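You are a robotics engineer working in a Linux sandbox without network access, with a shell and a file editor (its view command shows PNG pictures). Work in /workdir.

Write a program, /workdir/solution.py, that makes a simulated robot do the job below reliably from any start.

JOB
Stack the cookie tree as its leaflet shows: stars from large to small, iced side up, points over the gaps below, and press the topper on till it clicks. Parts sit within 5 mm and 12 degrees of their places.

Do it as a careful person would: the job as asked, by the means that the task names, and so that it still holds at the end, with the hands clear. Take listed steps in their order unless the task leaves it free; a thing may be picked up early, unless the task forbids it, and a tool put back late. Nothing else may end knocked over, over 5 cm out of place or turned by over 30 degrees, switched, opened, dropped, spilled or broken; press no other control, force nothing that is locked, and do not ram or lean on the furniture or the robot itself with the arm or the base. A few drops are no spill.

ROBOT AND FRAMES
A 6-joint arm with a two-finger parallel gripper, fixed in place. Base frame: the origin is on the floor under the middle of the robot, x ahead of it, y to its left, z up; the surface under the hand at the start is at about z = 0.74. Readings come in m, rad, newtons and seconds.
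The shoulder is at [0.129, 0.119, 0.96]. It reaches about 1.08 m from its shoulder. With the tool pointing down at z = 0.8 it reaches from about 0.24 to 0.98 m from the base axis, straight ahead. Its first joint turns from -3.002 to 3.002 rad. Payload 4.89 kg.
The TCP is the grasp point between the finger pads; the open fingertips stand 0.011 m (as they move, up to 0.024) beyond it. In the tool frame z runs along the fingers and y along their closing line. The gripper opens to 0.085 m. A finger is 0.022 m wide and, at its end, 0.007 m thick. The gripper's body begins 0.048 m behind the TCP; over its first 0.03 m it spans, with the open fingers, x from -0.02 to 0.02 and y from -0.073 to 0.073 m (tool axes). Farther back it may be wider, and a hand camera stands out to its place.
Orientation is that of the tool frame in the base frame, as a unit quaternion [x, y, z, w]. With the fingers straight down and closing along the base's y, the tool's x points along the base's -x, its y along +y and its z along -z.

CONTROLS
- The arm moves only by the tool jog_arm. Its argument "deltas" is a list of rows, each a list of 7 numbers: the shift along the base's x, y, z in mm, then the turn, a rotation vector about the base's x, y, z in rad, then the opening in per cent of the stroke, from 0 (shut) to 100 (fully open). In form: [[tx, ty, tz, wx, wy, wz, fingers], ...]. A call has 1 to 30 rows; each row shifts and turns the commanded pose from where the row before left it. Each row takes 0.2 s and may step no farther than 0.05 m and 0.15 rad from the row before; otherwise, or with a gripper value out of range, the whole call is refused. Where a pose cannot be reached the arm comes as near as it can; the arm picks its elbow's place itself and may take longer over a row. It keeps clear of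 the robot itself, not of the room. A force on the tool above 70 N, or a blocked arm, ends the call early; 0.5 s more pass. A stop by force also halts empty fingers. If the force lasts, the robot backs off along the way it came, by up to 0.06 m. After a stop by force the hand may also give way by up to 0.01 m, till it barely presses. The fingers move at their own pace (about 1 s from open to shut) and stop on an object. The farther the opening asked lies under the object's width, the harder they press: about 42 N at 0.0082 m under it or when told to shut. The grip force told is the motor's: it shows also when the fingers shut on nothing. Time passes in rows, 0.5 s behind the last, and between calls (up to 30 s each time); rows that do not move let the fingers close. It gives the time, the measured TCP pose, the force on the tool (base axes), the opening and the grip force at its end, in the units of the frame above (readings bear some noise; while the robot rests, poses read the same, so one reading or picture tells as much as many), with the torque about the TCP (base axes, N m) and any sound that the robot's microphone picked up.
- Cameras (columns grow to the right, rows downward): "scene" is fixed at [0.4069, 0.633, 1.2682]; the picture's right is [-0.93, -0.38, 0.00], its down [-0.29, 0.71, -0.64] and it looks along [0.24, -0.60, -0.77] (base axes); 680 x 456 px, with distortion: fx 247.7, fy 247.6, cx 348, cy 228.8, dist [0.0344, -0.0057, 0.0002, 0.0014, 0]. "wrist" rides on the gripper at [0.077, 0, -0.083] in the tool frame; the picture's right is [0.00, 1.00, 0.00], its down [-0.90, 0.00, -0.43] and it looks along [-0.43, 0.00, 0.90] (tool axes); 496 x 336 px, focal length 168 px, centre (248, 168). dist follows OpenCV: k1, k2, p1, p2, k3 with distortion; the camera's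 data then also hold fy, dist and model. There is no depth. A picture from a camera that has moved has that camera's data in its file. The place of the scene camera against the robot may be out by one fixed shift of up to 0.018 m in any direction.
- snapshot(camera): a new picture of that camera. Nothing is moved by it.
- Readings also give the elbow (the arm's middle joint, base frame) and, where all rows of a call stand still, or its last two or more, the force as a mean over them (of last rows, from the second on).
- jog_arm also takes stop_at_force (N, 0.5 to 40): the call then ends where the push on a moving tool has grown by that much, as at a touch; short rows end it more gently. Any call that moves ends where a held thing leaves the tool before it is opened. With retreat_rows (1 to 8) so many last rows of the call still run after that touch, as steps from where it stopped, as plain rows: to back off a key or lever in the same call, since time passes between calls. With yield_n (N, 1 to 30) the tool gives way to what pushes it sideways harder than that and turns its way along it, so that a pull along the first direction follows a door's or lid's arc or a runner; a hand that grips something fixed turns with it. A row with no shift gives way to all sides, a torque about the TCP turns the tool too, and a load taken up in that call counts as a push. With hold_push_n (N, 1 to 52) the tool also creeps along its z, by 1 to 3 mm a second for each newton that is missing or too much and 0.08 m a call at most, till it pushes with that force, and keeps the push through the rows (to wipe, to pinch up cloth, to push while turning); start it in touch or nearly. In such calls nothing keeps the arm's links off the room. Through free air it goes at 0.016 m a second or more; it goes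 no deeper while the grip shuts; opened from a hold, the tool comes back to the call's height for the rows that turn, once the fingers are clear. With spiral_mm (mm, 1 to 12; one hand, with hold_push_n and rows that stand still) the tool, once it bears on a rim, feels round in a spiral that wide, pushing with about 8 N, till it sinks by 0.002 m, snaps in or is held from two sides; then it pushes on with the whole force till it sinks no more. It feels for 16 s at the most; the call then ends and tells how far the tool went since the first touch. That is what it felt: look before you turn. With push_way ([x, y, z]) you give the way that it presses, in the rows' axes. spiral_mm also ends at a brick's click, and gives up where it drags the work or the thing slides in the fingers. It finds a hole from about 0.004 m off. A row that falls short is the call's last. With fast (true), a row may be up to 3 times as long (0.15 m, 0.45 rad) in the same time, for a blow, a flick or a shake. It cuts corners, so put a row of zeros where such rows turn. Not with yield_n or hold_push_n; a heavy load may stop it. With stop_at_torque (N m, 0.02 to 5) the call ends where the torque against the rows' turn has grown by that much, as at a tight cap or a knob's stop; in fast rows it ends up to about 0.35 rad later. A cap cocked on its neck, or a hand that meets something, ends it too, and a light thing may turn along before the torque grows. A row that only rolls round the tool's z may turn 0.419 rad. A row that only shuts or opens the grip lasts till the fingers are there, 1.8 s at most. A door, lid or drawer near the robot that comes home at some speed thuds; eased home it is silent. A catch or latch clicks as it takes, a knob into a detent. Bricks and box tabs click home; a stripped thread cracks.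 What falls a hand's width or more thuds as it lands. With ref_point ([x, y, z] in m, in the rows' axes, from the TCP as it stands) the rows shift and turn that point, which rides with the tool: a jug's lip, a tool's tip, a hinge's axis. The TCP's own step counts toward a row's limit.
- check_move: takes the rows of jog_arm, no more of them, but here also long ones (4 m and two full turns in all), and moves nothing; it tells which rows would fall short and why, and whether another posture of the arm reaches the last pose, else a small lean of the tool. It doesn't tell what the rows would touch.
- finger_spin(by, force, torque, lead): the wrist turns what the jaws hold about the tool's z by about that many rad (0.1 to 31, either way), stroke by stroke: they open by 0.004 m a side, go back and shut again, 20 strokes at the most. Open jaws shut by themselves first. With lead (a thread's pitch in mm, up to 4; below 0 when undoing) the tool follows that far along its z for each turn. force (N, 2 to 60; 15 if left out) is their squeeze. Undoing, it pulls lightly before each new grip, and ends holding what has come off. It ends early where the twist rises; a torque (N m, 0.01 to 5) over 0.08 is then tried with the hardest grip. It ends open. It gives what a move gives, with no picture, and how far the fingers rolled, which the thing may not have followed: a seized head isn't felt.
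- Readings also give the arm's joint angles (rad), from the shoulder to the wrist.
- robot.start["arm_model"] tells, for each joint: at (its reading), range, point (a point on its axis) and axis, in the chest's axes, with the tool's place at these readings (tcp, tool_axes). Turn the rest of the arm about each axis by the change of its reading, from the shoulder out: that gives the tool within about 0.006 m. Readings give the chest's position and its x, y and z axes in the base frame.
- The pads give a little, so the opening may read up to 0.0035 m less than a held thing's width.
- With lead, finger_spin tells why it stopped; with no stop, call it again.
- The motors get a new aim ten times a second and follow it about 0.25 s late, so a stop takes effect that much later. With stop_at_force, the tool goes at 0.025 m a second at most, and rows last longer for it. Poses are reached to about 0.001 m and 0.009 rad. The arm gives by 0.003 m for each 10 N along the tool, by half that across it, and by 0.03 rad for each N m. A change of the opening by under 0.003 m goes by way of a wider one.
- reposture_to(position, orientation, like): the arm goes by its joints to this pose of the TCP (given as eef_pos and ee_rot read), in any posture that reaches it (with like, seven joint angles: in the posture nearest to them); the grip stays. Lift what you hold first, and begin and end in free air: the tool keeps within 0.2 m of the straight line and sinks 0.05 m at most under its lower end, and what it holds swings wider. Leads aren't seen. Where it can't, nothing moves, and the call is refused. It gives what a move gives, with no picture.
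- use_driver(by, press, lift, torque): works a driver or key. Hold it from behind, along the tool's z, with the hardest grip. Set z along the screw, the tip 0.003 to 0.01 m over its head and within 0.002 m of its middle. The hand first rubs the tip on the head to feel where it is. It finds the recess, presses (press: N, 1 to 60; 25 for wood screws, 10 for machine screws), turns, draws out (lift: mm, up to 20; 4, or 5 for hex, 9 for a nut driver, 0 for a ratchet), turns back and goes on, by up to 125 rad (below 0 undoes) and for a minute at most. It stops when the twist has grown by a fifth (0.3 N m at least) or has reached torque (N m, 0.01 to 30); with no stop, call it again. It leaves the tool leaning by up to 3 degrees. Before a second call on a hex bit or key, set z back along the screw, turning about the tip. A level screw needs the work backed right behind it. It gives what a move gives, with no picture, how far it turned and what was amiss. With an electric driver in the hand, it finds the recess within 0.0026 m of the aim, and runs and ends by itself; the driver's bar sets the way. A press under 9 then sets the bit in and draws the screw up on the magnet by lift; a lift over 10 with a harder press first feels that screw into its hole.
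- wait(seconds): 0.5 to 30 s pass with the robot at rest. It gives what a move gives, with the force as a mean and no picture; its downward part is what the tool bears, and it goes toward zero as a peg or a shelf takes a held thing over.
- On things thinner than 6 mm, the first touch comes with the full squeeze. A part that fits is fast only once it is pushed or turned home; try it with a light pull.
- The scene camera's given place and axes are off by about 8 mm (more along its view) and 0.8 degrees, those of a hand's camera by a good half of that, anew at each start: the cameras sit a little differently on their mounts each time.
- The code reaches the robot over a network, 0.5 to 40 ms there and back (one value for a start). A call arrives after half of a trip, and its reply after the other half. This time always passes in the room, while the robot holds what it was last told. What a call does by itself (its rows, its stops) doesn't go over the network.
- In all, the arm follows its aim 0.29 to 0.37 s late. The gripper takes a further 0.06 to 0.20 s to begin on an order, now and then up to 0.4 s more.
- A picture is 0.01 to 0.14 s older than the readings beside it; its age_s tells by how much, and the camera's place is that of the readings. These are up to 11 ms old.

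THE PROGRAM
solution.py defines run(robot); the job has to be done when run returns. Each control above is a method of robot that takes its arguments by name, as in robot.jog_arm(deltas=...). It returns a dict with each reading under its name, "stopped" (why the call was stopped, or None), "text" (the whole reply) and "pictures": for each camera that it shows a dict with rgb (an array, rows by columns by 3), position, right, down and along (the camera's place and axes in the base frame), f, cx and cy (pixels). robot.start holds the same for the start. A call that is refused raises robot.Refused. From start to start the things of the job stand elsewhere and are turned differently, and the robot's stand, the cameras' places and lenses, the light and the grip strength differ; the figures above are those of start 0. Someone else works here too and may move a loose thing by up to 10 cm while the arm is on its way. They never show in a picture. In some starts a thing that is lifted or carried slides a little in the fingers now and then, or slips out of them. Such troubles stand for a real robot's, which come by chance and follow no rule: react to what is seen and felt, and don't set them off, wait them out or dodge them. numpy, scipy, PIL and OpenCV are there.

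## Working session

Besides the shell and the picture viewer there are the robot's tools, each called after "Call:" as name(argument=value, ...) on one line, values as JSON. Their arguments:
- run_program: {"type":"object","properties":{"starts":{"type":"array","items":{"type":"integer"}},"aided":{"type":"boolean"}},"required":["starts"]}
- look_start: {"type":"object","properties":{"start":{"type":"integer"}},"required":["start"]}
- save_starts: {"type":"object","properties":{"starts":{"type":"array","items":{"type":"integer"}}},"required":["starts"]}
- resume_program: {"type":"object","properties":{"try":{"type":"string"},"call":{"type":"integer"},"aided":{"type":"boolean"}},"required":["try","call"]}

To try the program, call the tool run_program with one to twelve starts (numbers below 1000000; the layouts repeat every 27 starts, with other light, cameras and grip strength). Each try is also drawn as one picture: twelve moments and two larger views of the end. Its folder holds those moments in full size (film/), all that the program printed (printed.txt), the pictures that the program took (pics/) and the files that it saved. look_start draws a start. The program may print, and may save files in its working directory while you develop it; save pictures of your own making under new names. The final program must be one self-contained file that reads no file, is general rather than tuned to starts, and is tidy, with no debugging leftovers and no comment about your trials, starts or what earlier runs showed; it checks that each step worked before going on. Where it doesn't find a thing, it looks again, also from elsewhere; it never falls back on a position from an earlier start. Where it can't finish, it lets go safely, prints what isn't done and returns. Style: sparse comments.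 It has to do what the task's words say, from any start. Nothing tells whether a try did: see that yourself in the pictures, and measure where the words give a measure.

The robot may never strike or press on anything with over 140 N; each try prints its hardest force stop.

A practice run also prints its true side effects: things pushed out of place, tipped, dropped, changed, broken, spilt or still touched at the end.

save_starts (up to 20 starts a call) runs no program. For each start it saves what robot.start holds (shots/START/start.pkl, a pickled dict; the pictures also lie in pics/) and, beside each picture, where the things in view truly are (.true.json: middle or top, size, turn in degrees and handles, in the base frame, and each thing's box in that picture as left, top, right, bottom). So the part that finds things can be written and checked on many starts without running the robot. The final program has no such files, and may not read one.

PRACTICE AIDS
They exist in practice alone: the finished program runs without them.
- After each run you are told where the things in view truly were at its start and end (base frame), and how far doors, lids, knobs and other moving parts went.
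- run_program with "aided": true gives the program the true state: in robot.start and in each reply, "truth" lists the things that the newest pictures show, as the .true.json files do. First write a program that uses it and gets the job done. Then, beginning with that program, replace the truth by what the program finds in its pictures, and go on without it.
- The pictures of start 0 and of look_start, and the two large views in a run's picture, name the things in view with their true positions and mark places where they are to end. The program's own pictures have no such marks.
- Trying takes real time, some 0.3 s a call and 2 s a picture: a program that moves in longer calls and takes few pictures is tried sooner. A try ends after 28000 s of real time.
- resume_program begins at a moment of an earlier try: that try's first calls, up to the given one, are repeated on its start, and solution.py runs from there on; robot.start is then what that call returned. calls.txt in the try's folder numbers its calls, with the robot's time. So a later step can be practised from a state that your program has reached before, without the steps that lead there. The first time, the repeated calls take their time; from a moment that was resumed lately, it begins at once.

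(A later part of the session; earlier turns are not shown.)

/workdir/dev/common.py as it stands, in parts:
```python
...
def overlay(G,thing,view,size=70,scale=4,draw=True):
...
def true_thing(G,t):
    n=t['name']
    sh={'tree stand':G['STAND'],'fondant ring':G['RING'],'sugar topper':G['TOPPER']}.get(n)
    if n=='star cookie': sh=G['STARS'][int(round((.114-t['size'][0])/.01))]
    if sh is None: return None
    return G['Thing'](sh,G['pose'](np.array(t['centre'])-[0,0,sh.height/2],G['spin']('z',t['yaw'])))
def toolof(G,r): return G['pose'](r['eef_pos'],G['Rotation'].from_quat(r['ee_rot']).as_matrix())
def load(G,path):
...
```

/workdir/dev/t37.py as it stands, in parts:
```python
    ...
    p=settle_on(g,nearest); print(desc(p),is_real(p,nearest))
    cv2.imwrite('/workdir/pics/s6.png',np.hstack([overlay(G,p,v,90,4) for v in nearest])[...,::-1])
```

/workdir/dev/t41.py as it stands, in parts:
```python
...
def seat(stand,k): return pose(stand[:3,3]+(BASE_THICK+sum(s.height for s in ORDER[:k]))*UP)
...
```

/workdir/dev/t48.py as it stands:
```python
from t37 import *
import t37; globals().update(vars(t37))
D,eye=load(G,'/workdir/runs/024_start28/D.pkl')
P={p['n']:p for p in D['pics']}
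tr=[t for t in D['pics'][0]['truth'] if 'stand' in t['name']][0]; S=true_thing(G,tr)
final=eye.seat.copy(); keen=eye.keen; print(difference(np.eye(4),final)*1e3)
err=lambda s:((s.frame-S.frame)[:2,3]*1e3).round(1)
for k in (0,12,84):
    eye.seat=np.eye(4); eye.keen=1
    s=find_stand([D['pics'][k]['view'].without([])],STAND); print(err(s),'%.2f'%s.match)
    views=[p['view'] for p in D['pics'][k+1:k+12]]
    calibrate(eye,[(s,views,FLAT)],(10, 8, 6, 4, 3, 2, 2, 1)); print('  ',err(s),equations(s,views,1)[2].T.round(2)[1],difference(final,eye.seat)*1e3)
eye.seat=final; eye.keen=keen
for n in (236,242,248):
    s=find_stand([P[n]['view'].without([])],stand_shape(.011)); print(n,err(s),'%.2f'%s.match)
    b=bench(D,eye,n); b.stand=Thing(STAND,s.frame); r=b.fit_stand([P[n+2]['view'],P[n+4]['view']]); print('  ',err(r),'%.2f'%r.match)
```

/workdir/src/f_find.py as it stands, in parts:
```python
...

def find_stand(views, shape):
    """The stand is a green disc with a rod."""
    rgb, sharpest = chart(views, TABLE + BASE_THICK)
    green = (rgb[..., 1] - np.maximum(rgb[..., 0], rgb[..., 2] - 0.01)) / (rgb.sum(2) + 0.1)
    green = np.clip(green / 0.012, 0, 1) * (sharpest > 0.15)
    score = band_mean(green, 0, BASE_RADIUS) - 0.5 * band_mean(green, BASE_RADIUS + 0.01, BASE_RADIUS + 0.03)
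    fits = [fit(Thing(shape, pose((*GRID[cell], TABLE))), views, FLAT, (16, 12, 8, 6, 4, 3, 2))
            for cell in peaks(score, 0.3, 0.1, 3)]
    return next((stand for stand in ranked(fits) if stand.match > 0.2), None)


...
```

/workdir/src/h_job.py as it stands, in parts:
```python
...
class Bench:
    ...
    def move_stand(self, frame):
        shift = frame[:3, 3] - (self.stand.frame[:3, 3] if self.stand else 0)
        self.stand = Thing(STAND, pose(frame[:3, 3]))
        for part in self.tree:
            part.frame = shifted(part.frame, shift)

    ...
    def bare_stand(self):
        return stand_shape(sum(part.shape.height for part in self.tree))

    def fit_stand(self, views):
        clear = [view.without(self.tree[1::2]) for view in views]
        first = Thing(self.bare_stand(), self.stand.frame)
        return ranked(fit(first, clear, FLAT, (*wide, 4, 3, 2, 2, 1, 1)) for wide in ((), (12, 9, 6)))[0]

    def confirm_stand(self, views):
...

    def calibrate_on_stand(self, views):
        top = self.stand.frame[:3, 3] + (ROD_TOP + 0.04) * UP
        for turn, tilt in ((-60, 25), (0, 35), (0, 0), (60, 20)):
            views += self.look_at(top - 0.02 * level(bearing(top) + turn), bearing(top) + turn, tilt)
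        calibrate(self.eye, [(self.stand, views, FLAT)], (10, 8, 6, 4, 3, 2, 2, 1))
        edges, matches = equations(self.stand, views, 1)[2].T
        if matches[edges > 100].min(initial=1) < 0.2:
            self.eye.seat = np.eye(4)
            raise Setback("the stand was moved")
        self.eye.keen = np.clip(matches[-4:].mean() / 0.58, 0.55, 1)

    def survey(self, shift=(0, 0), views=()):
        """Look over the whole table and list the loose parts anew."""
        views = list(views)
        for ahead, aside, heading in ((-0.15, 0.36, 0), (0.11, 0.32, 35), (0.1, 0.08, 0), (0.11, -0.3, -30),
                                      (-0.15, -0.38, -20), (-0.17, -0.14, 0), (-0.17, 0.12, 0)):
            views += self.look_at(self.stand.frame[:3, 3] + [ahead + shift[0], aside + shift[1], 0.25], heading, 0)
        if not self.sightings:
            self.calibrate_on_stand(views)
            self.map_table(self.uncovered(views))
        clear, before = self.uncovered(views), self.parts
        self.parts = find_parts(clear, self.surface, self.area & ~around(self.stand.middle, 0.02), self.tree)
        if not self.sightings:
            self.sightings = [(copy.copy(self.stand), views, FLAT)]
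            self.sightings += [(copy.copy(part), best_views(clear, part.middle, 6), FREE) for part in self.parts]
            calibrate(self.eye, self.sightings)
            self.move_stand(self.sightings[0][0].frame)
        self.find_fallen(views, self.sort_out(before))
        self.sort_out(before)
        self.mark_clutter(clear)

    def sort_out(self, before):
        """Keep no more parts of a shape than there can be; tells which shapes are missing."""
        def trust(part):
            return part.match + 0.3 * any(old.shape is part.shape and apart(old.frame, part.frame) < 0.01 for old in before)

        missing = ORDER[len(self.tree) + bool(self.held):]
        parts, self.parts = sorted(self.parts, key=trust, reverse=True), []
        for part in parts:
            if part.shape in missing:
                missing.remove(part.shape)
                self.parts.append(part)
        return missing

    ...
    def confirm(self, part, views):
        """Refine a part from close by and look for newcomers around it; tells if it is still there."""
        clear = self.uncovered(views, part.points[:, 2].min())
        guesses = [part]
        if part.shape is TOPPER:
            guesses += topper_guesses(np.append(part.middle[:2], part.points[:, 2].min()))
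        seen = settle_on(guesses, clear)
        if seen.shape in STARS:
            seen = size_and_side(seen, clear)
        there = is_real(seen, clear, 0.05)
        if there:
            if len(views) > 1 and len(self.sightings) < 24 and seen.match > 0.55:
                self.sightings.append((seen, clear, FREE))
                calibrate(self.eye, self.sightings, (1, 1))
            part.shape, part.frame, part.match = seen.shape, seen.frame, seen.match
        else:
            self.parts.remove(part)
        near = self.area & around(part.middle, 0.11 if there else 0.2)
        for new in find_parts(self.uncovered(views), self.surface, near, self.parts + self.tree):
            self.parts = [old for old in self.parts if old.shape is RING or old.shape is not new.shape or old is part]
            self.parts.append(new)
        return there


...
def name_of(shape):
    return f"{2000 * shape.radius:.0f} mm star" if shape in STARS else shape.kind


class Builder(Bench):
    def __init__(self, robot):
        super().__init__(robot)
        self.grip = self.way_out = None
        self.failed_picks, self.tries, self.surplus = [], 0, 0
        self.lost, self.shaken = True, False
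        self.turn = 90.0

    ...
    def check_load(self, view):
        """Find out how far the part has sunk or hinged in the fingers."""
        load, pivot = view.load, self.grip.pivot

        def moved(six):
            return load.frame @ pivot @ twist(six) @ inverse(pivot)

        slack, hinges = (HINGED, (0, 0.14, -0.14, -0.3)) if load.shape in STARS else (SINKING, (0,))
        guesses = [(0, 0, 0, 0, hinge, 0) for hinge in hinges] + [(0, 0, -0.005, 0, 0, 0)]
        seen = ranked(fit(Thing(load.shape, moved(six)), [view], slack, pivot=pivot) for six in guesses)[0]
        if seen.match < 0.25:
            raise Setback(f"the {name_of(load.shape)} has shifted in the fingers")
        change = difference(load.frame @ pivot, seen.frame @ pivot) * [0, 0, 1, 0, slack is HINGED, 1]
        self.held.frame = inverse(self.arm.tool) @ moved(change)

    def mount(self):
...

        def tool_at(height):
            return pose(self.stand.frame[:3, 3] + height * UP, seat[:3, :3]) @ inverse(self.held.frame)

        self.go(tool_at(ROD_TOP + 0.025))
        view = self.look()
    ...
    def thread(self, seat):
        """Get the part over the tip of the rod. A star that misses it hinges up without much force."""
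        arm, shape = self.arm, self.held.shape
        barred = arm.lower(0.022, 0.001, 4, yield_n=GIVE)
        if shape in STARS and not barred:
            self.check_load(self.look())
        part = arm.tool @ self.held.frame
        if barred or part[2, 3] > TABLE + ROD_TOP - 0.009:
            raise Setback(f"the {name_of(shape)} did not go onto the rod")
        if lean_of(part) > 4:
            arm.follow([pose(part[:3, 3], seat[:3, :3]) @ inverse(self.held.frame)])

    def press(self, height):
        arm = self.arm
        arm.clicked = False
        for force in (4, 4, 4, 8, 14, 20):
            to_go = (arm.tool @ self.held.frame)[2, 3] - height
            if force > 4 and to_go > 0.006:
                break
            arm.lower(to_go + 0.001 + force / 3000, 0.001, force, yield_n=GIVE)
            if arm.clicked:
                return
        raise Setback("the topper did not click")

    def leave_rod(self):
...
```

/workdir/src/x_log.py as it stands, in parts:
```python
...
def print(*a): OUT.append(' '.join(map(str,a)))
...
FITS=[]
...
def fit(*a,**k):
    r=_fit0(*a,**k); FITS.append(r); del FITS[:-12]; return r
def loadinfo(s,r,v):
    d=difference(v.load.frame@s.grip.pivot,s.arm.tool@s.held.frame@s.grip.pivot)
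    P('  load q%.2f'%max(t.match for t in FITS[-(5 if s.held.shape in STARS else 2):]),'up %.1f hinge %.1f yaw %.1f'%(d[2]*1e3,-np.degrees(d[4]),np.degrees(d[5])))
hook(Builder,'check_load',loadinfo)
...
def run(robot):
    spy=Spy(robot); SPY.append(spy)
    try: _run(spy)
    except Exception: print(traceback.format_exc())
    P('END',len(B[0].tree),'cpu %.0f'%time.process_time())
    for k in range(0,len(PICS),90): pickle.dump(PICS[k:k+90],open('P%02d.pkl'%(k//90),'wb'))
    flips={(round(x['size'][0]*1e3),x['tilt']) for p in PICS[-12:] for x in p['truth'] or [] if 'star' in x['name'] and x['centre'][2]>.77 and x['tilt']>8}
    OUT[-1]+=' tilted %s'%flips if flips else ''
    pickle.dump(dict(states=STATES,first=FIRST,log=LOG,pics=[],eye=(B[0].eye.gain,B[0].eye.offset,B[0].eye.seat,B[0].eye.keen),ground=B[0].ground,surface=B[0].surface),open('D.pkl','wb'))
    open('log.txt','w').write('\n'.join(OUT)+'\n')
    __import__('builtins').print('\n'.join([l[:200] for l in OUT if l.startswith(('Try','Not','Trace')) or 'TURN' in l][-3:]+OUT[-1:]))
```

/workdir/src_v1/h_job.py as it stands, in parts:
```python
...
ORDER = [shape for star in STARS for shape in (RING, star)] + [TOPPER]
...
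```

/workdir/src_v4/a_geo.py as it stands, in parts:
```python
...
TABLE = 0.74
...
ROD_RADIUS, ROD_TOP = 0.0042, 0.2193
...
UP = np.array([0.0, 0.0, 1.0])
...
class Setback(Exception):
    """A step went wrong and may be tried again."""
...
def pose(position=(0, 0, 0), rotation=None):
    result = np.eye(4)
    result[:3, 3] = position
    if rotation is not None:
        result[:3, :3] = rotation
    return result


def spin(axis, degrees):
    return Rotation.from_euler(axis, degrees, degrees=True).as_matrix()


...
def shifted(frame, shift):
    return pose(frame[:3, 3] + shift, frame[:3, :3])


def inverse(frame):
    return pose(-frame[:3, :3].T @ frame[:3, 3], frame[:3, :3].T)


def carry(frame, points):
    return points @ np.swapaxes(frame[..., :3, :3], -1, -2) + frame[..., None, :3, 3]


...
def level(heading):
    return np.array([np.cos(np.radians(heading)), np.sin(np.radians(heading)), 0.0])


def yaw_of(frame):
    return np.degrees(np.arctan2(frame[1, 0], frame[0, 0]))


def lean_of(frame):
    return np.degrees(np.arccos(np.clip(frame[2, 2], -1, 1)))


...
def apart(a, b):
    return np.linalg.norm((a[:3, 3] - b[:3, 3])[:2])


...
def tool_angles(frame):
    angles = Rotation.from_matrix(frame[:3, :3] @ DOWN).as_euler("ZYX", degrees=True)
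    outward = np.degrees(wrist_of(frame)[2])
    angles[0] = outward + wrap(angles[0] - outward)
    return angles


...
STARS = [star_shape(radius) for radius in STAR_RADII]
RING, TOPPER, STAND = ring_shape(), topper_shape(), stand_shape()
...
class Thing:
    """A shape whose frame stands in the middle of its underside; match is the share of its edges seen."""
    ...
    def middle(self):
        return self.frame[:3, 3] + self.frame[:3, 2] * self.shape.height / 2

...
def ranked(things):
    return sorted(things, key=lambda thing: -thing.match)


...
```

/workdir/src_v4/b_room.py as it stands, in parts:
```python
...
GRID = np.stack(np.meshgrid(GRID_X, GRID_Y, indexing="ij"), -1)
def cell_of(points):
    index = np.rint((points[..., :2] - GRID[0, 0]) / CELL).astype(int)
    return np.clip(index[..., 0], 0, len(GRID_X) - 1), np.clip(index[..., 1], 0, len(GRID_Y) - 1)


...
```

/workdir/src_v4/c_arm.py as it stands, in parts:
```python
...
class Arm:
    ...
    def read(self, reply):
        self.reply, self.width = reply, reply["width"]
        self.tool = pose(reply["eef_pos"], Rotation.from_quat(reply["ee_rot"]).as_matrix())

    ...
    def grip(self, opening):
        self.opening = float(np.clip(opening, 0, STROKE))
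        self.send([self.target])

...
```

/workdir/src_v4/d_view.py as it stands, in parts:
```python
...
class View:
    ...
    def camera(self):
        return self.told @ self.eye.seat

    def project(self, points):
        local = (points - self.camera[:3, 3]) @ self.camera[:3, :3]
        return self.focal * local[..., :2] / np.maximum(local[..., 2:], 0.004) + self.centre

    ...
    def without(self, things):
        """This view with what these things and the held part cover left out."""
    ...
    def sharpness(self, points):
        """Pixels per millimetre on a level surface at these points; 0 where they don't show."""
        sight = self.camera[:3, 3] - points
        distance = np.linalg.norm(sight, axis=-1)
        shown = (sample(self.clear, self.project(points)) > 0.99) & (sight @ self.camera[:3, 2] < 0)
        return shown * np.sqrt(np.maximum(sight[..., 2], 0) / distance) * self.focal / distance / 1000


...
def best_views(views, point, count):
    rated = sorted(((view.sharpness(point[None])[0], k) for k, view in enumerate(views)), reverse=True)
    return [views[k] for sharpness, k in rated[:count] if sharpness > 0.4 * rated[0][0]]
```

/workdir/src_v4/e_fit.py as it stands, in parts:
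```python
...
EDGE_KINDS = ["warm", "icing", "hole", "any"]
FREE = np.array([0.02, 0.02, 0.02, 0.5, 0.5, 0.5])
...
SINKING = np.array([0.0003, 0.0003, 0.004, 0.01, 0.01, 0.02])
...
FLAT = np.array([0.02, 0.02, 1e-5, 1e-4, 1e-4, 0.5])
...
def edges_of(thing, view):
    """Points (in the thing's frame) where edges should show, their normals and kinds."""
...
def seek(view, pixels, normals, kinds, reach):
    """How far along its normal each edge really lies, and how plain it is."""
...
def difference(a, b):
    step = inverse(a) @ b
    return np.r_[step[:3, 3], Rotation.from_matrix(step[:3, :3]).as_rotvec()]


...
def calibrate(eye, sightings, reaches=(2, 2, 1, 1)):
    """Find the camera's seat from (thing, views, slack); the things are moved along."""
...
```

```bash
cd /workdir && python - <<'E'
s=open('src/f_find.py').read()
s=s.replace('''def find_stand(views, shape):''','''def fit_around(stand, views):
    """The best fit from here and from all round, since the base's lower edge looks like its upper one."""
    guesses = [stand] + [Thing(stand.shape, shifted(stand.frame, 0.01 * level(way))) for way in range(0, 360, 60)]
    return ranked(fit(guess, views, FLAT, (6, 4, 3, 2, 1, 1)) for guess in guesses)[0]


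def find_stand(views, shape):''')
s=s.replace('''    fits = [fit(Thing(shape, pose((*GRID[cell], TABLE))), views, FLAT, (16, 12, 8, 6, 4, 3, 2))
''','''    fits = [fit_around(fit(Thing(shape, pose((*GRID[cell], TABLE))), views, FLAT, (16, 12, 8)), views)
''')
open('src/f_find.py','w').write(s)
s=open('src/h_job.py').read()
s=s.replace('''        clear = [view.without(self.tree[1::2]) for view in views]
        first = Thing(self.bare_stand(), self.stand.frame)
        return ranked(fit(first, clear, FLAT, (*wide, 4, 3, 2, 2, 1, 1)) for wide in ((), (12, 9, 6)))[0]
''','''        return fit_around(Thing(self.bare_stand(), self.stand.frame), [view.without(self.tree[1::2]) for view in views])
''')
s=s.replace('''        calibrate(self.eye, [(self.stand, views, FLAT)], (10, 8, 6, 4, 3, 2, 2, 1))
''','''        self.stand = fit_around(self.stand, views)
        calibrate(self.eye, [(self.stand, views, FLAT)], (8, 6, 4, 3, 2, 2, 1))
''')
open('src/h_job.py','w').write(s)
s=open('dev/t48.py').read()
s=s.replace("    calibrate(eye,[(s,views,FLAT)],(10, 8,","    s=fit_around(s,views); print('  ',err(s)); calibrate(eye,[(s,views,FLAT)],(8,")
open('dev/t48.py','w').write(s)
E
OMP_NUM_THREADS=1 python dev/t48.py
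cat > dev/t49.py <<'E'
from t37 import *
import t37; globals().update(vars(t37))
for run in sys.argv[1:]:
    D,eye=load(G,f'/workdir/runs/{run}/D.pkl'); print(run,'seat',(difference(np.eye(4),eye.seat)*1e3).round(1),'keen %.2f'%eye.keen)
    L={l[0]:l for l in D['log']}; out=[]
    for p in D['pics']:
        if p['stage'][-1]=='mount' and p['held']:
            st=[t for t in p['truth'] if 'stand' in t['name']]
            tool=toolof(G,p['reply']); sh=[s for s in ORDER if name_of(s)==p['held'][0]][0]; h=Thing(sh,tool@p['held'][1])
            tr=[t for t in p['truth'] if sh.kind in t['name'] and np.linalg.norm(t['centre']-h.middle)<.02]
            if st and tr:
                a=(p['stand'][:2,3]-st[0]['centre'][:2])*1e3; b=(h.middle-tr[0]['centre'])*1e3
                out.append([p['n'],*a,*b,*(a-b[:2])])
    out=np.array(out); print('   n  stand err, part err, net'); print(out[:int(os.environ.get('N',0))].round(1)); print('   mean',out.mean(0)[1:].round(1),'max net %.1f'%np.hypot(out[:,-1],out[:,-2]).max())
E
N=10 OMP_NUM_THREADS=1 python dev/t49.py 024_start32;  OMP_NUM_THREADS=1 python dev/t49.py 024_start{28,29,30,34,35,37,38} | grep -v -E "^\[\]|n  stand"
```

```text
[ 3.0713  1.4523 -6.8719  0.8431  0.7587  5.0041]
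[-1.9 -1. ] 0.52
   [-0.9 -2.7]
   [-0.  -1.2] [0.7  0.4  0.5  0.56 0.77 0.66 0.52 0.45 0.48 0.46] [-0.9699  0.5102  0.5446  0.0173 -0.0183  0.3964]
[-1.6 -1.3] 0.54
   [-0.5 -2.8]
   [-0.1 -1. ] [0.69 0.38 0.45 0.58 0.74 0.63 0.52 0.45 0.49 0.45] [-0.716   0.235   0.3033 -0.4466 -0.2469  0.1407]
[-1.7 -1.4] 0.53
   [-0.8 -3. ]
   [-0.1 -1.1] [0.7  0.48 0.59 0.78 0.63 0.48 0.51 0.47 0.44] [-0.7714  1.2166 -0.0015  2.2765  0.0175 -0.3482]
236 [-0.3  0.3] 0.70
   [ 0.2 -0.3] 0.62
242 [-0.6  0.2] 0.68
   [-0.1 -0.5] 0.61
248 [-0.8 -0.3] 0.64
   [ 0.  -0.2] 0.56
024_start32 seat [  4.2  -0.5 -12.3   7.8  -5.8  -9. ] keen 0.70
   n  stand err, part err, net
[[ 40.    0.2  -1.   -0.6  -0.9   2.2   0.8  -0.1]
 [ 67.    0.2  -1.   -1.4  -0.9   1.7   1.6  -0.2]
 [100.    0.8  -0.2  -0.8   0.3   1.5   1.6  -0.5]
 [127.    0.8  -0.2  -0.7  -0.6   1.6   1.5   0.4]
 [156.    0.8  -0.2  -1.   -0.6   2.7   1.8   0.4]
 [158.    0.8  -0.2  -1.6   0.1   2.7   2.4  -0.3]
 [160.    0.9  -0.9  -0.9  -1.    2.3   1.8   0. ]
 [191.    0.9  -0.9  -0.5  -0.8   2.2   1.4  -0.2]
 [193.    0.9  -0.9  -0.4   0.1   2.9   1.3  -1.1]
 [195.    0.8  -0.9  -0.4  -0.7   2.    1.2  -0.1]]
   mean [ 0.7 -0.8 -0.8 -0.3  2.   1.6 -0.5] max net 2.5
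024_start28 seat [ 3.1  1.5 -6.9  0.8  0.8  5. ] keen 0.85
   mean [-0.1 -0.1 -0.2 -0.1  0.7  0.1  0. ] max net 1.4
024_start29 seat [ 0.4 -1.5  0.9  2.7  4.2  4.9] keen 0.88
   mean [ 0.6 -0.6 -0.2 -0.1  0.6  0.9 -0.5] max net 1.7
024_start30 seat [ 1.7  2.4 -1.5  4.2  3.  -1. ] keen 0.89
   mean [-1.  -0.3 -0.3  0.   0.4 -0.7 -0.3] max net 1.7
024_start34 seat [-1.6 -4.3 -2.7  3.   2.  -1.7] keen 0.86
   mean [-0.5 -0.2 -0.1 -0.1  0.4 -0.4 -0.1] max net 1.2
024_start35 seat [-0.5  0.6 12.1  1.1 -2.2 -1.1] keen 0.92
   mean [-1.2 -0.5 -0.5 -0.   0.6 -0.7 -0.5] max net 1.4
024_start37 seat [ 2.7  4.  -4.   0.8  0.9 -1.3] keen 0.70
   mean [ 0.4  0.9 -0.2  0.3  1.2  0.5  0.6] max net 1.6
024_start38 seat [-7.2 -2.1  9.8  0.8 -4.6  2.5] keen 0.86
   mean [-0.4  0.3 -0.3 -0.2  0.5 -0.1  0.5] max net 1.2
```

```bash
cd /workdir && cat > dev/t50.py <<'E'
from t37 import *
import t37; globals().update(vars(t37))
for run in sys.argv[1:]:
    D,eye=load(G,f'/workdir/runs/{run}/D.pkl'); own=eye.seat.copy()
    S=[]
    for p in D['pics']:
        if p['stage'][-1] in('fetch','calibrate_on_stand') and not p['held']:
            for t in p['truth']:
                th=true_thing(G,t)
                if th and th.shape is not TOPPER and t['tilt']<1 and (t['centre'][2]<.77 or th.shape is STAND and p['level']==0) and np.linalg.norm(th.middle-p['view'].camera[:3,3])<.25 and p['view'].sharpness(th.middle[None])[0]>0:
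                    th.frame[2,3]=TABLE+.008*round((th.frame[2,3]-TABLE)/.008)
                    S.append((th,[p['view']],np.array([3e-4,3e-4,1e-5,1e-4,1e-4,.01])))
    first=[t.frame.copy() for t,_,_ in S]
    calibrate(eye,S,(2,2,1,1,1))
    print(run,len(S),'keen %.2f'%eye.keen,'own',(difference(np.eye(4),own)*1e3).round(1),'oracle-own',(difference(own,eye.seat)*1e3).round(1))
    M={}
    for t,(v,),_ in S:
        pts,n,k=edges_of(t,v)
        if not len(pts): continue
        miss,plain=seek(v,v.project(carry(t.frame,pts)),n,k,1.5)
        for kk in set(k): M.setdefault((t.shape.kind,EDGE_KINDS[kk]),[]).extend(miss[(k==kk)&(plain>.4)])
    print('     ',' '.join('%s/%s %.2f'%(*k,np.median(v)) for k,v in sorted(M.items())))
E
OMP_NUM_THREADS=1 python dev/t50.py 024_start{32,37,28,29,30,35}
```

```text
024_start32 62 keen 0.70 own [  4.2  -0.5 -12.3   7.8  -5.8  -9. ] oracle-own [-0.2 -0.9  1.   0.2  2.4  0.2]
      ring/any 0.17 ring/hole -0.30 stand/any -0.12 stand/warm 0.04 star/hole -0.35 star/icing 0.02 star/warm 0.03
024_start37 50 keen 0.70 own [ 2.7  4.  -4.   0.8  0.9 -1.3] oracle-own [-0.5 -0.6  0.6  0.5  0.8 -0.6]
      ring/any 0.13 ring/hole -0.39 stand/any -0.28 stand/warm 0.07 star/hole -0.00 star/icing 0.02 star/warm -0.00
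024_start28 70 keen 0.85 own [ 3.1  1.5 -6.9  0.8  0.8  5. ] oracle-own [ 0.2 -0.   0.2  1.2 -0.5  0.3]
      ring/any 0.06 ring/hole -0.19 stand/any -0.34 stand/warm 0.12 star/hole 0.03 star/icing 0.02 star/warm -0.06
024_start29 53 keen 0.88 own [ 0.4 -1.5  0.9  2.7  4.2  4.9] oracle-own [-0.1 -0.2  0.1  0.7  0.2  0. ]
      ring/any -0.02 ring/hole -0.04 stand/any -0.34 stand/warm 0.19 star/hole -0.05 star/icing 0.01 star/warm -0.01
024_start30 45 keen 0.89 own [ 1.7  2.4 -1.5  4.2  3.  -1. ] oracle-own [-0.5 -0.1  0.5 -0.5  1.1  0.1]
      ring/any 0.01 ring/hole 0.04 stand/any -0.30 stand/warm -0.14 star/hole -0.01 star/icing -0.00 star/warm -0.04
024_start35 58 keen 0.92 own [-0.5  0.6 12.1  1.1 -2.2 -1.1] oracle-own [-0.1 -0.2  0.5 -0.3  0.3  0.4]
      ring/any -0.02 ring/hole 0.03 stand/any -0.30 stand/warm -0.36 star/hole -0.12 star/icing 0.02 star/warm -0.08
```

```bash
cd /workdir && cat > dev/t51.py <<'E'
# replay survey + confirms, report errors against truth
from t37 import *
import t37; globals().update(vars(t37))
for run in sys.argv[1:]:
    D,eye=load(G,f'/workdir/runs/{run}/D.pkl'); eye.seat=np.eye(4); eye.keen=1
    P=D['pics']; k=max(i for i,p in enumerate(P) if p['stage'][-1]=='calibrate_on_stand')
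    b=Builder.__new__(Builder); b.eye=eye; b.parts,b.tree,b.sightings=[],[],[]; b.held=b.stand=None
    b.move_stand(find_stand([P[k-11]['view'].without([])],STAND).frame)
    q=[p['view'] for p in P[k-10:k+1]]; b.look_at=lambda *a:[q.pop(0)]
    b.survey(); st=[t for t in P[k]['truth'] if 'stand' in t['name']][0]
    se=(b.stand.frame[:2,3]-st['centre'][:2])*1e3; errs=[]
    for i in range(k+2,len(P)-1):
        if P[i]['stage'][-1]=='fetch' and P[i-1]['stage'][-1]=='fetch' and P[i+1]['stage'][-1]!='fetch':
            tool=toolof(G,P[i]['reply'])
            part=min(b.parts,key=lambda t:apart(t.frame,tool),default=None)
            if part is None or apart(part.frame,tool)>.05 or part.shape is TOPPER: continue
            if b.confirm(part,[P[i-1]['view'],P[i]['view']]):
                tr=[t for t in P[i]['truth'] if part.shape.kind in t['name'] and np.linalg.norm(t['centre']-part.middle)<.02]
                if tr:
                    e=(part.middle-tr[0]['centre'])*1e3; errs.append(spin('z',-tool_angles(tool)[0])@e)
                b.parts.remove(part)
    errs=np.array(errs)
    print(run,len(errs),'stand',se.round(1),'part mean',errs.mean(0).round(1),'first',errs[:4].mean(0).round(1),'rms xy %.2f'%np.sqrt((errs[:,:2]**2).sum(1).mean()),'max %.1f'%np.hypot(*errs[:,:2].T).max())
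E
(OMP_NUM_THREADS=1 python dev/t51.py 024_start{32,37,28,29} & OMP_NUM_THREADS=1 python dev/t51.py 024_start{30,34,35,38}; wait) | sort
python - <<'E'
s=open('src/h_job.py').read()
s=s.replace('''[(copy.copy(part), best_views(clear, part.middle, 6), FREE) for part in self.parts]''','''[self.sighting(part, best_views(clear, part.middle, 6)) for part in self.parts]''')
s=s.replace('''    def sort_out(self''','''    def sighting(self, part, views):
        """The part, laid level if it lies flat on the table, with these views and its slack in them."""
        spot = np.append(part.frame[:2, 3], self.surface[cell_of(part.middle)])
        if lean_of(part.frame) < 3 and abs(part.frame[2, 3] - spot[2]) < 0.0035:
            level_part = Thing(part.shape, pose(spot, spin("z", yaw_of(part.frame))))
            return fit(level_part, views, FLAT, (3, 2, 1)), views, FLAT
        return copy.copy(part), views, FREE

    def sort_out(self''')
s=s.replace('''            if len(views) > 1 and len(self.sightings) < 24 and seen.match > 0.55:
                self.sightings.append((seen, clear, FREE))
''','''            seen, _, slack = self.sighting(seen, clear)
            if len(views) > 1 and len(self.sightings) < 24 and seen.match > 0.55:
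                self.sightings.append((seen, clear, slack))
''')
open('src/h_job.py','w').write(s)
E
echo; (OMP_NUM_THREADS=1 python dev/t51.py 024_start{32,37,28,29} & OMP_NUM_THREADS=1 python dev/t51.py 024_start{30,34,35,38}; wait) | sort
```

```text
024_start28 15 stand [-0.2 -0.3] part mean [-0.  -0.1  0.7] first [-0.2 -0.3  1. ] rms xy 0.48 max 0.8
024_start29 15 stand [ 0.7 -0.6] part mean [0.1 0.  0.8] first [0.2 0.  1. ] rms xy 0.45 max 0.8
024_start30 15 stand [-1.1 -0.3] part mean [-0.2  0.2  0.5] first [-0.2  0.1  0.7] rms xy 0.58 max 1.1
024_start32 15 stand [ 0.1 -1.1] part mean [-0.6 -0.1  2.1] first [-0.6 -0.2  2.1] rms xy 0.87 max 1.4
024_start34 13 stand [-0.5 -0.2] part mean [-0.1  0.2  0.7] first [-0.2  0.   1. ] rms xy 0.52 max 1.1
024_start35 14 stand [-1.1 -0.6] part mean [-0.3 -0.   0.7] first [-0.2 -0.4  0.8] rms xy 0.65 max 1.0
024_start37 15 stand [0.2 0.4] part mean [0.  0.3 1.3] first [-0.2  0.3  1.5] rms xy 0.56 max 1.0
024_start38 15 stand [-0.4  0.5] part mean [-0.1  0.2  0.7] first [-0.1  0.1  0.8] rms xy 0.59 max 1.0

024_start28 15 stand [-0.4 -0.3] part mean [-0.1 -0.1  0.1] first [-0.1 -0.2  0.3] rms xy 0.47 max 0.7
024_start29 15 stand [ 0.5 -0.5] part mean [0.1 0.1 0.3] first [0.3 0.1 0.3] rms xy 0.46 max 0.8
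024_start30 15 stand [-1.2 -0.3] part mean [-0.3  0.2  0.3] first [-0.2  0.1  0.3] rms xy 0.60 max 1.2
024_start32 15 stand [ 0.1 -1.1] part mean [-0.4 -0.1  0.4] first [-0.3 -0.1  0.5] rms xy 0.72 max 1.4
024_start34 13 stand [-0.7 -0.2] part mean [-0.1  0.2  0.2] first [-0.1  0.1  0.4] rms xy 0.53 max 1.1
024_start35 14 stand [-1.2 -0.5] part mean [-0.2 -0.   0.3] first [-0.1 -0.5  0.4] rms xy 0.60 max 1.0
024_start37 15 stand [0.1 0.3] part mean [-0.   0.3  0.3] first [-0.1  0.3  0.4] rms xy 0.50 max 0.9
024_start38 15 stand [-0.4  0.5] part mean [-0.   0.3  0.3] first [0.1 0.2 0.3] rms xy 0.56 max 1.0
```

```bash
cd /workdir && cat > dev/t52.py <<'E'
from t37 import *
import t37; globals().update(vars(t37))
ims=[]
for run in sorted(glob.glob('/workdir/runs/024*')):
    D,eye=load(G,run+'/D.pkl')
    for p in D['pics']:
        if p['stage'][-1]=='mount' and p['held'] and p['held'][0]=='topper':
            h=Thing(TOPPER,toolof(G,p['reply'])@p['held'][1]); tr=[t for t in p['truth'] if 'topper' in t['name']][0]
            r=fit(h,[p['view']],SINKING)
            print(run[-7:],p['n'],'%.2f'%r.match,len(edges_of(h,p['view'])[0]),((h.middle-tr['centre'])*1e3).round(1),tr['tilt'])
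            if '29' in run or len(ims)<1: ims.append(overlay(G,h,p['view'],120,3))
cv2.imwrite('/workdir/pics/s6.png',np.hstack(ims[:4])[...,::-1])
E
OMP_NUM_THREADS=1 python dev/t52.py; grep -h "  load" runs/024*/log.txt | awk '{print $4}' | sort | uniq -c | head -8
```

```text
      1 q0.39
      1 q0.40
      1 q0.43
      1 q0.44
      2 q0.45
      5 q0.46
      5 q0.47
     10 q0.48Traceback (most recent call last):
  File "/workdir/dev/t52.py", line 8, in <module>
    h=Thing(TOPPER,toolof(G,p['reply'])@p['held'][1]); tr=[t for t in p['truth'] if 'topper' in t['name']][0]
                                                          ~~~~~~~~~~~~~~~~~~~~~~~~~~~~~~~~~~~~~~~~~~~~~~~~^^^
IndexError: list index out of range
```

View /workdir/pics/s6.png

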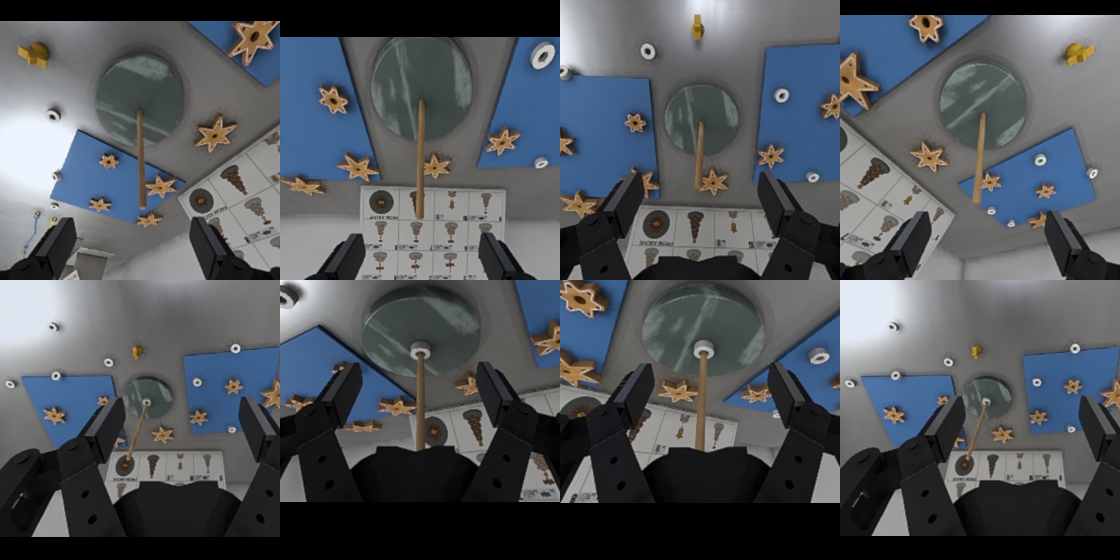

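```bash
cd /workdir && sed -i "s/tr=\[t for t in p\['truth'\] if 'topper' in t\['name'\]\]\[0\]/tr=([t for t in p['truth'] if 'topper' in t['name']]+[dict(centre=h.middle,tilt=None)])[0]/" dev/t52.py && OMP_NUM_THREADS=1 python dev/t52.py
```

```text
start28 670 0.62 12 [0. 0. 0.] None
start29 470 0.00 4 [0. 0. 0.] None
start29 499 0.45 14 [0. 0. 0.] None
start29 501 0.87 14 [0. 0. 0.] None
start29 503 0.61 14 [0. 0. 0.] None
start30 442 0.68 11 [0. 0. 0.] None
start32 545 0.75 12 [0. 0. 0.] None
start34 459 0.62 14 [0. 0. 0.] None
start35 451 0.45 13 [0. 0. 0.] None
start37 467 0.58 12 [0. 0. 0.] None
start38 459 0.43 15 [0. 0. 0.] None
```

View /workdir/pics/s6.png

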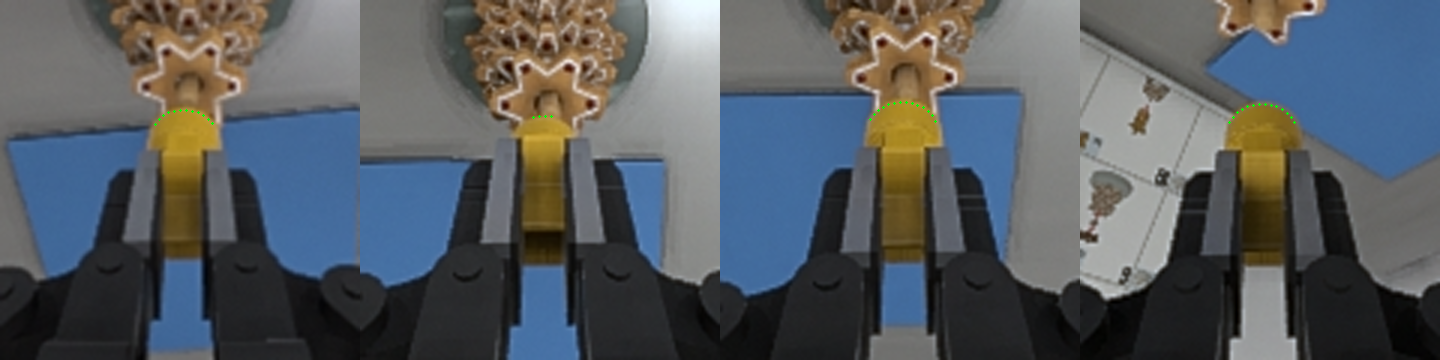

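```bash
cd /workdir && python - <<'E'
s=open('src/h_job.py').read()
s=s.replace('''        load, pivot = view.load, self.grip.pivot

''','''        load, pivot = view.load, self.grip.pivot
        if len(edges_of(load, view)[0]) < 10:
            return

''')
s=s.replace('''        def tool_at(height):
            return pose(self.stand.frame[:3, 3] + height * UP, seat[:3, :3]) @ inverse(self.held.frame)
''','''        def tool_at(height):
            search = 0.001 * (self.misses > 1) * level(110 * self.misses)
            return pose(self.stand.frame[:3, 3] + search + height * UP, seat[:3, :3]) @ inverse(self.held.frame)
''')
s=s.replace('''        if barred or part[2, 3] > TABLE + ROD_TOP - 0.009:
''','''        if barred or part[2, 3] > TABLE + ROD_TOP - 0.009:
            self.misses += 1
''')
s=s.replace('''                return
        raise Setback("the topper did not click")''','''                return
        self.misses += 1
        raise Setback("the topper did not click")''')
s=s.replace('''        self.failed_picks, self.tries, self.surplus = [], 0, 0
        self.lost, self.shaken''','''        self.failed_picks, self.tries, self.misses, self.surplus = [], 0, 0, 0
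        self.lost, self.shaken''')
s=s.replace('''            self.failed_picks, self.tries, self.surplus = [], 0, 0
''','''            self.failed_picks, self.tries, self.misses, self.surplus = [], 0, 0, 0
''')
open('src/h_job.py','w').write(s)
s=open('src/x_log.py').read()
s=s.replace("P('  load q%.2f'%max(t.match for t in FITS[-(5 if s.held.shape in STARS else 2):])","P('  load q%.2f'%max(t.match for t in FITS[-(5 if s.held.shape in STARS else 2):])")
s=s.replace("if l.startswith(('Try','Not','Trace')) or 'TURN' in l][-3:]","if l.startswith(('Try','Not','Trace')) or 'TURN' in l][-5:]")
open('src/x_log.py','w').write(s)
E
cat dev/t13.py | head -30; (OMP_NUM_THREADS=1 python dev/t13.py $(seq 0 13) > /tmp/a.txt 2>&1 & OMP_NUM_THREADS=1 python dev/t13.py $(seq 14 26) > /tmp/b.txt 2>&1; wait); cat /tmp/a.txt /tmp/b.txt | cut -c1-130; ./mk.sh x_log.py
```

```text
from common import *
mods('a','b','d','e','f'); G=globals()
I=[];Q=[]
for s in map(int,sys.argv[1:]):
    D,eye=load(G,f'surveys/{s}.pkl'); F=D['first']; st=Thing(STAND,F['stand']); N=pickle.load(open(f'surveys/new{s}.pkl','rb'))
    V=[p['view'].without([st]) for p in D['pics'][1:]]
    t1=time.process_time()
    P=find_parts(V,F['surface'],N['area']&~around(st.middle,.02),[])
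    ic=[icing(p,best_views(V,p.middle,4)) for p in P if p.shape in STARS]+[9]; I+=ic; Q+=[p.match for p in P if p.shape in STARS]
    print(s,len(P),'rings',sum(p.shape is RING for p in P),'stars',len({p.shape for p in P if p.shape in STARS}),'flip',sum(lean_of(p.frame)>60 for p in P if p.shape is not TOPPER),'top',['%.0f q%.2f'%(lean_of(p.frame),p.match) for p in P if p.shape is TOPPER],'icing %.2f'%min(ic),'cpu %.1f'%(time.process_time()-t1))
print(np.percentile(I,[0,5,50,100]),np.percentile(Q,[0,5,25,50,100]))
0 17 rings 8 stars 8 flip 0 top ['1 q0.67'] icing 0.00 cpu 4.8
1 17 rings 8 stars 8 flip 0 top ['1 q0.61'] icing 0.00 cpu 4.9
2 17 rings 8 stars 8 flip 0 top ['3 q0.67'] icing 0.00 cpu 4.6
3 17 rings 8 stars 8 flip 0 top ['3 q0.63'] icing 0.00 cpu 6.3
4 17 rings 8 stars 8 flip 0 top ['105 q0.59'] icing 0.00 cpu 4.1
Traceback (most recent call last):
  File "/workdir/dev/t13.py", line 5, in <module>
    D,eye=load(G,f'surveys/{s}.pkl'); F=D['first']; st=Thing(STAND,F['stand']); N=pickle.load(open(f'surveys/new{s}.pkl','rb'))
                                                                                              ~~~~^^^^^^^^^^^^^^^^^^^^^^^^^^^^
FileNotFoundError: [Errno 2] No such file or directory: 'surveys/new5.pkl'
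Traceback (most recent call last):
  File "/workdir/dev/t13.py", line 5, in <module>
    D,eye=load(G,f'surveys/{s}.pkl'); F=D['first']; st=Thing(STAND,F['stand']); N=pickle.load(open(f'surveys/new{s}.pkl','rb'))
                                                                                              ~~~~^^^^^^^^^^^^^^^^^^^^^^^^^^^^
FileNotFoundError: [Errno 2] No such file or directory: 'surveys/new14.pkl'
```

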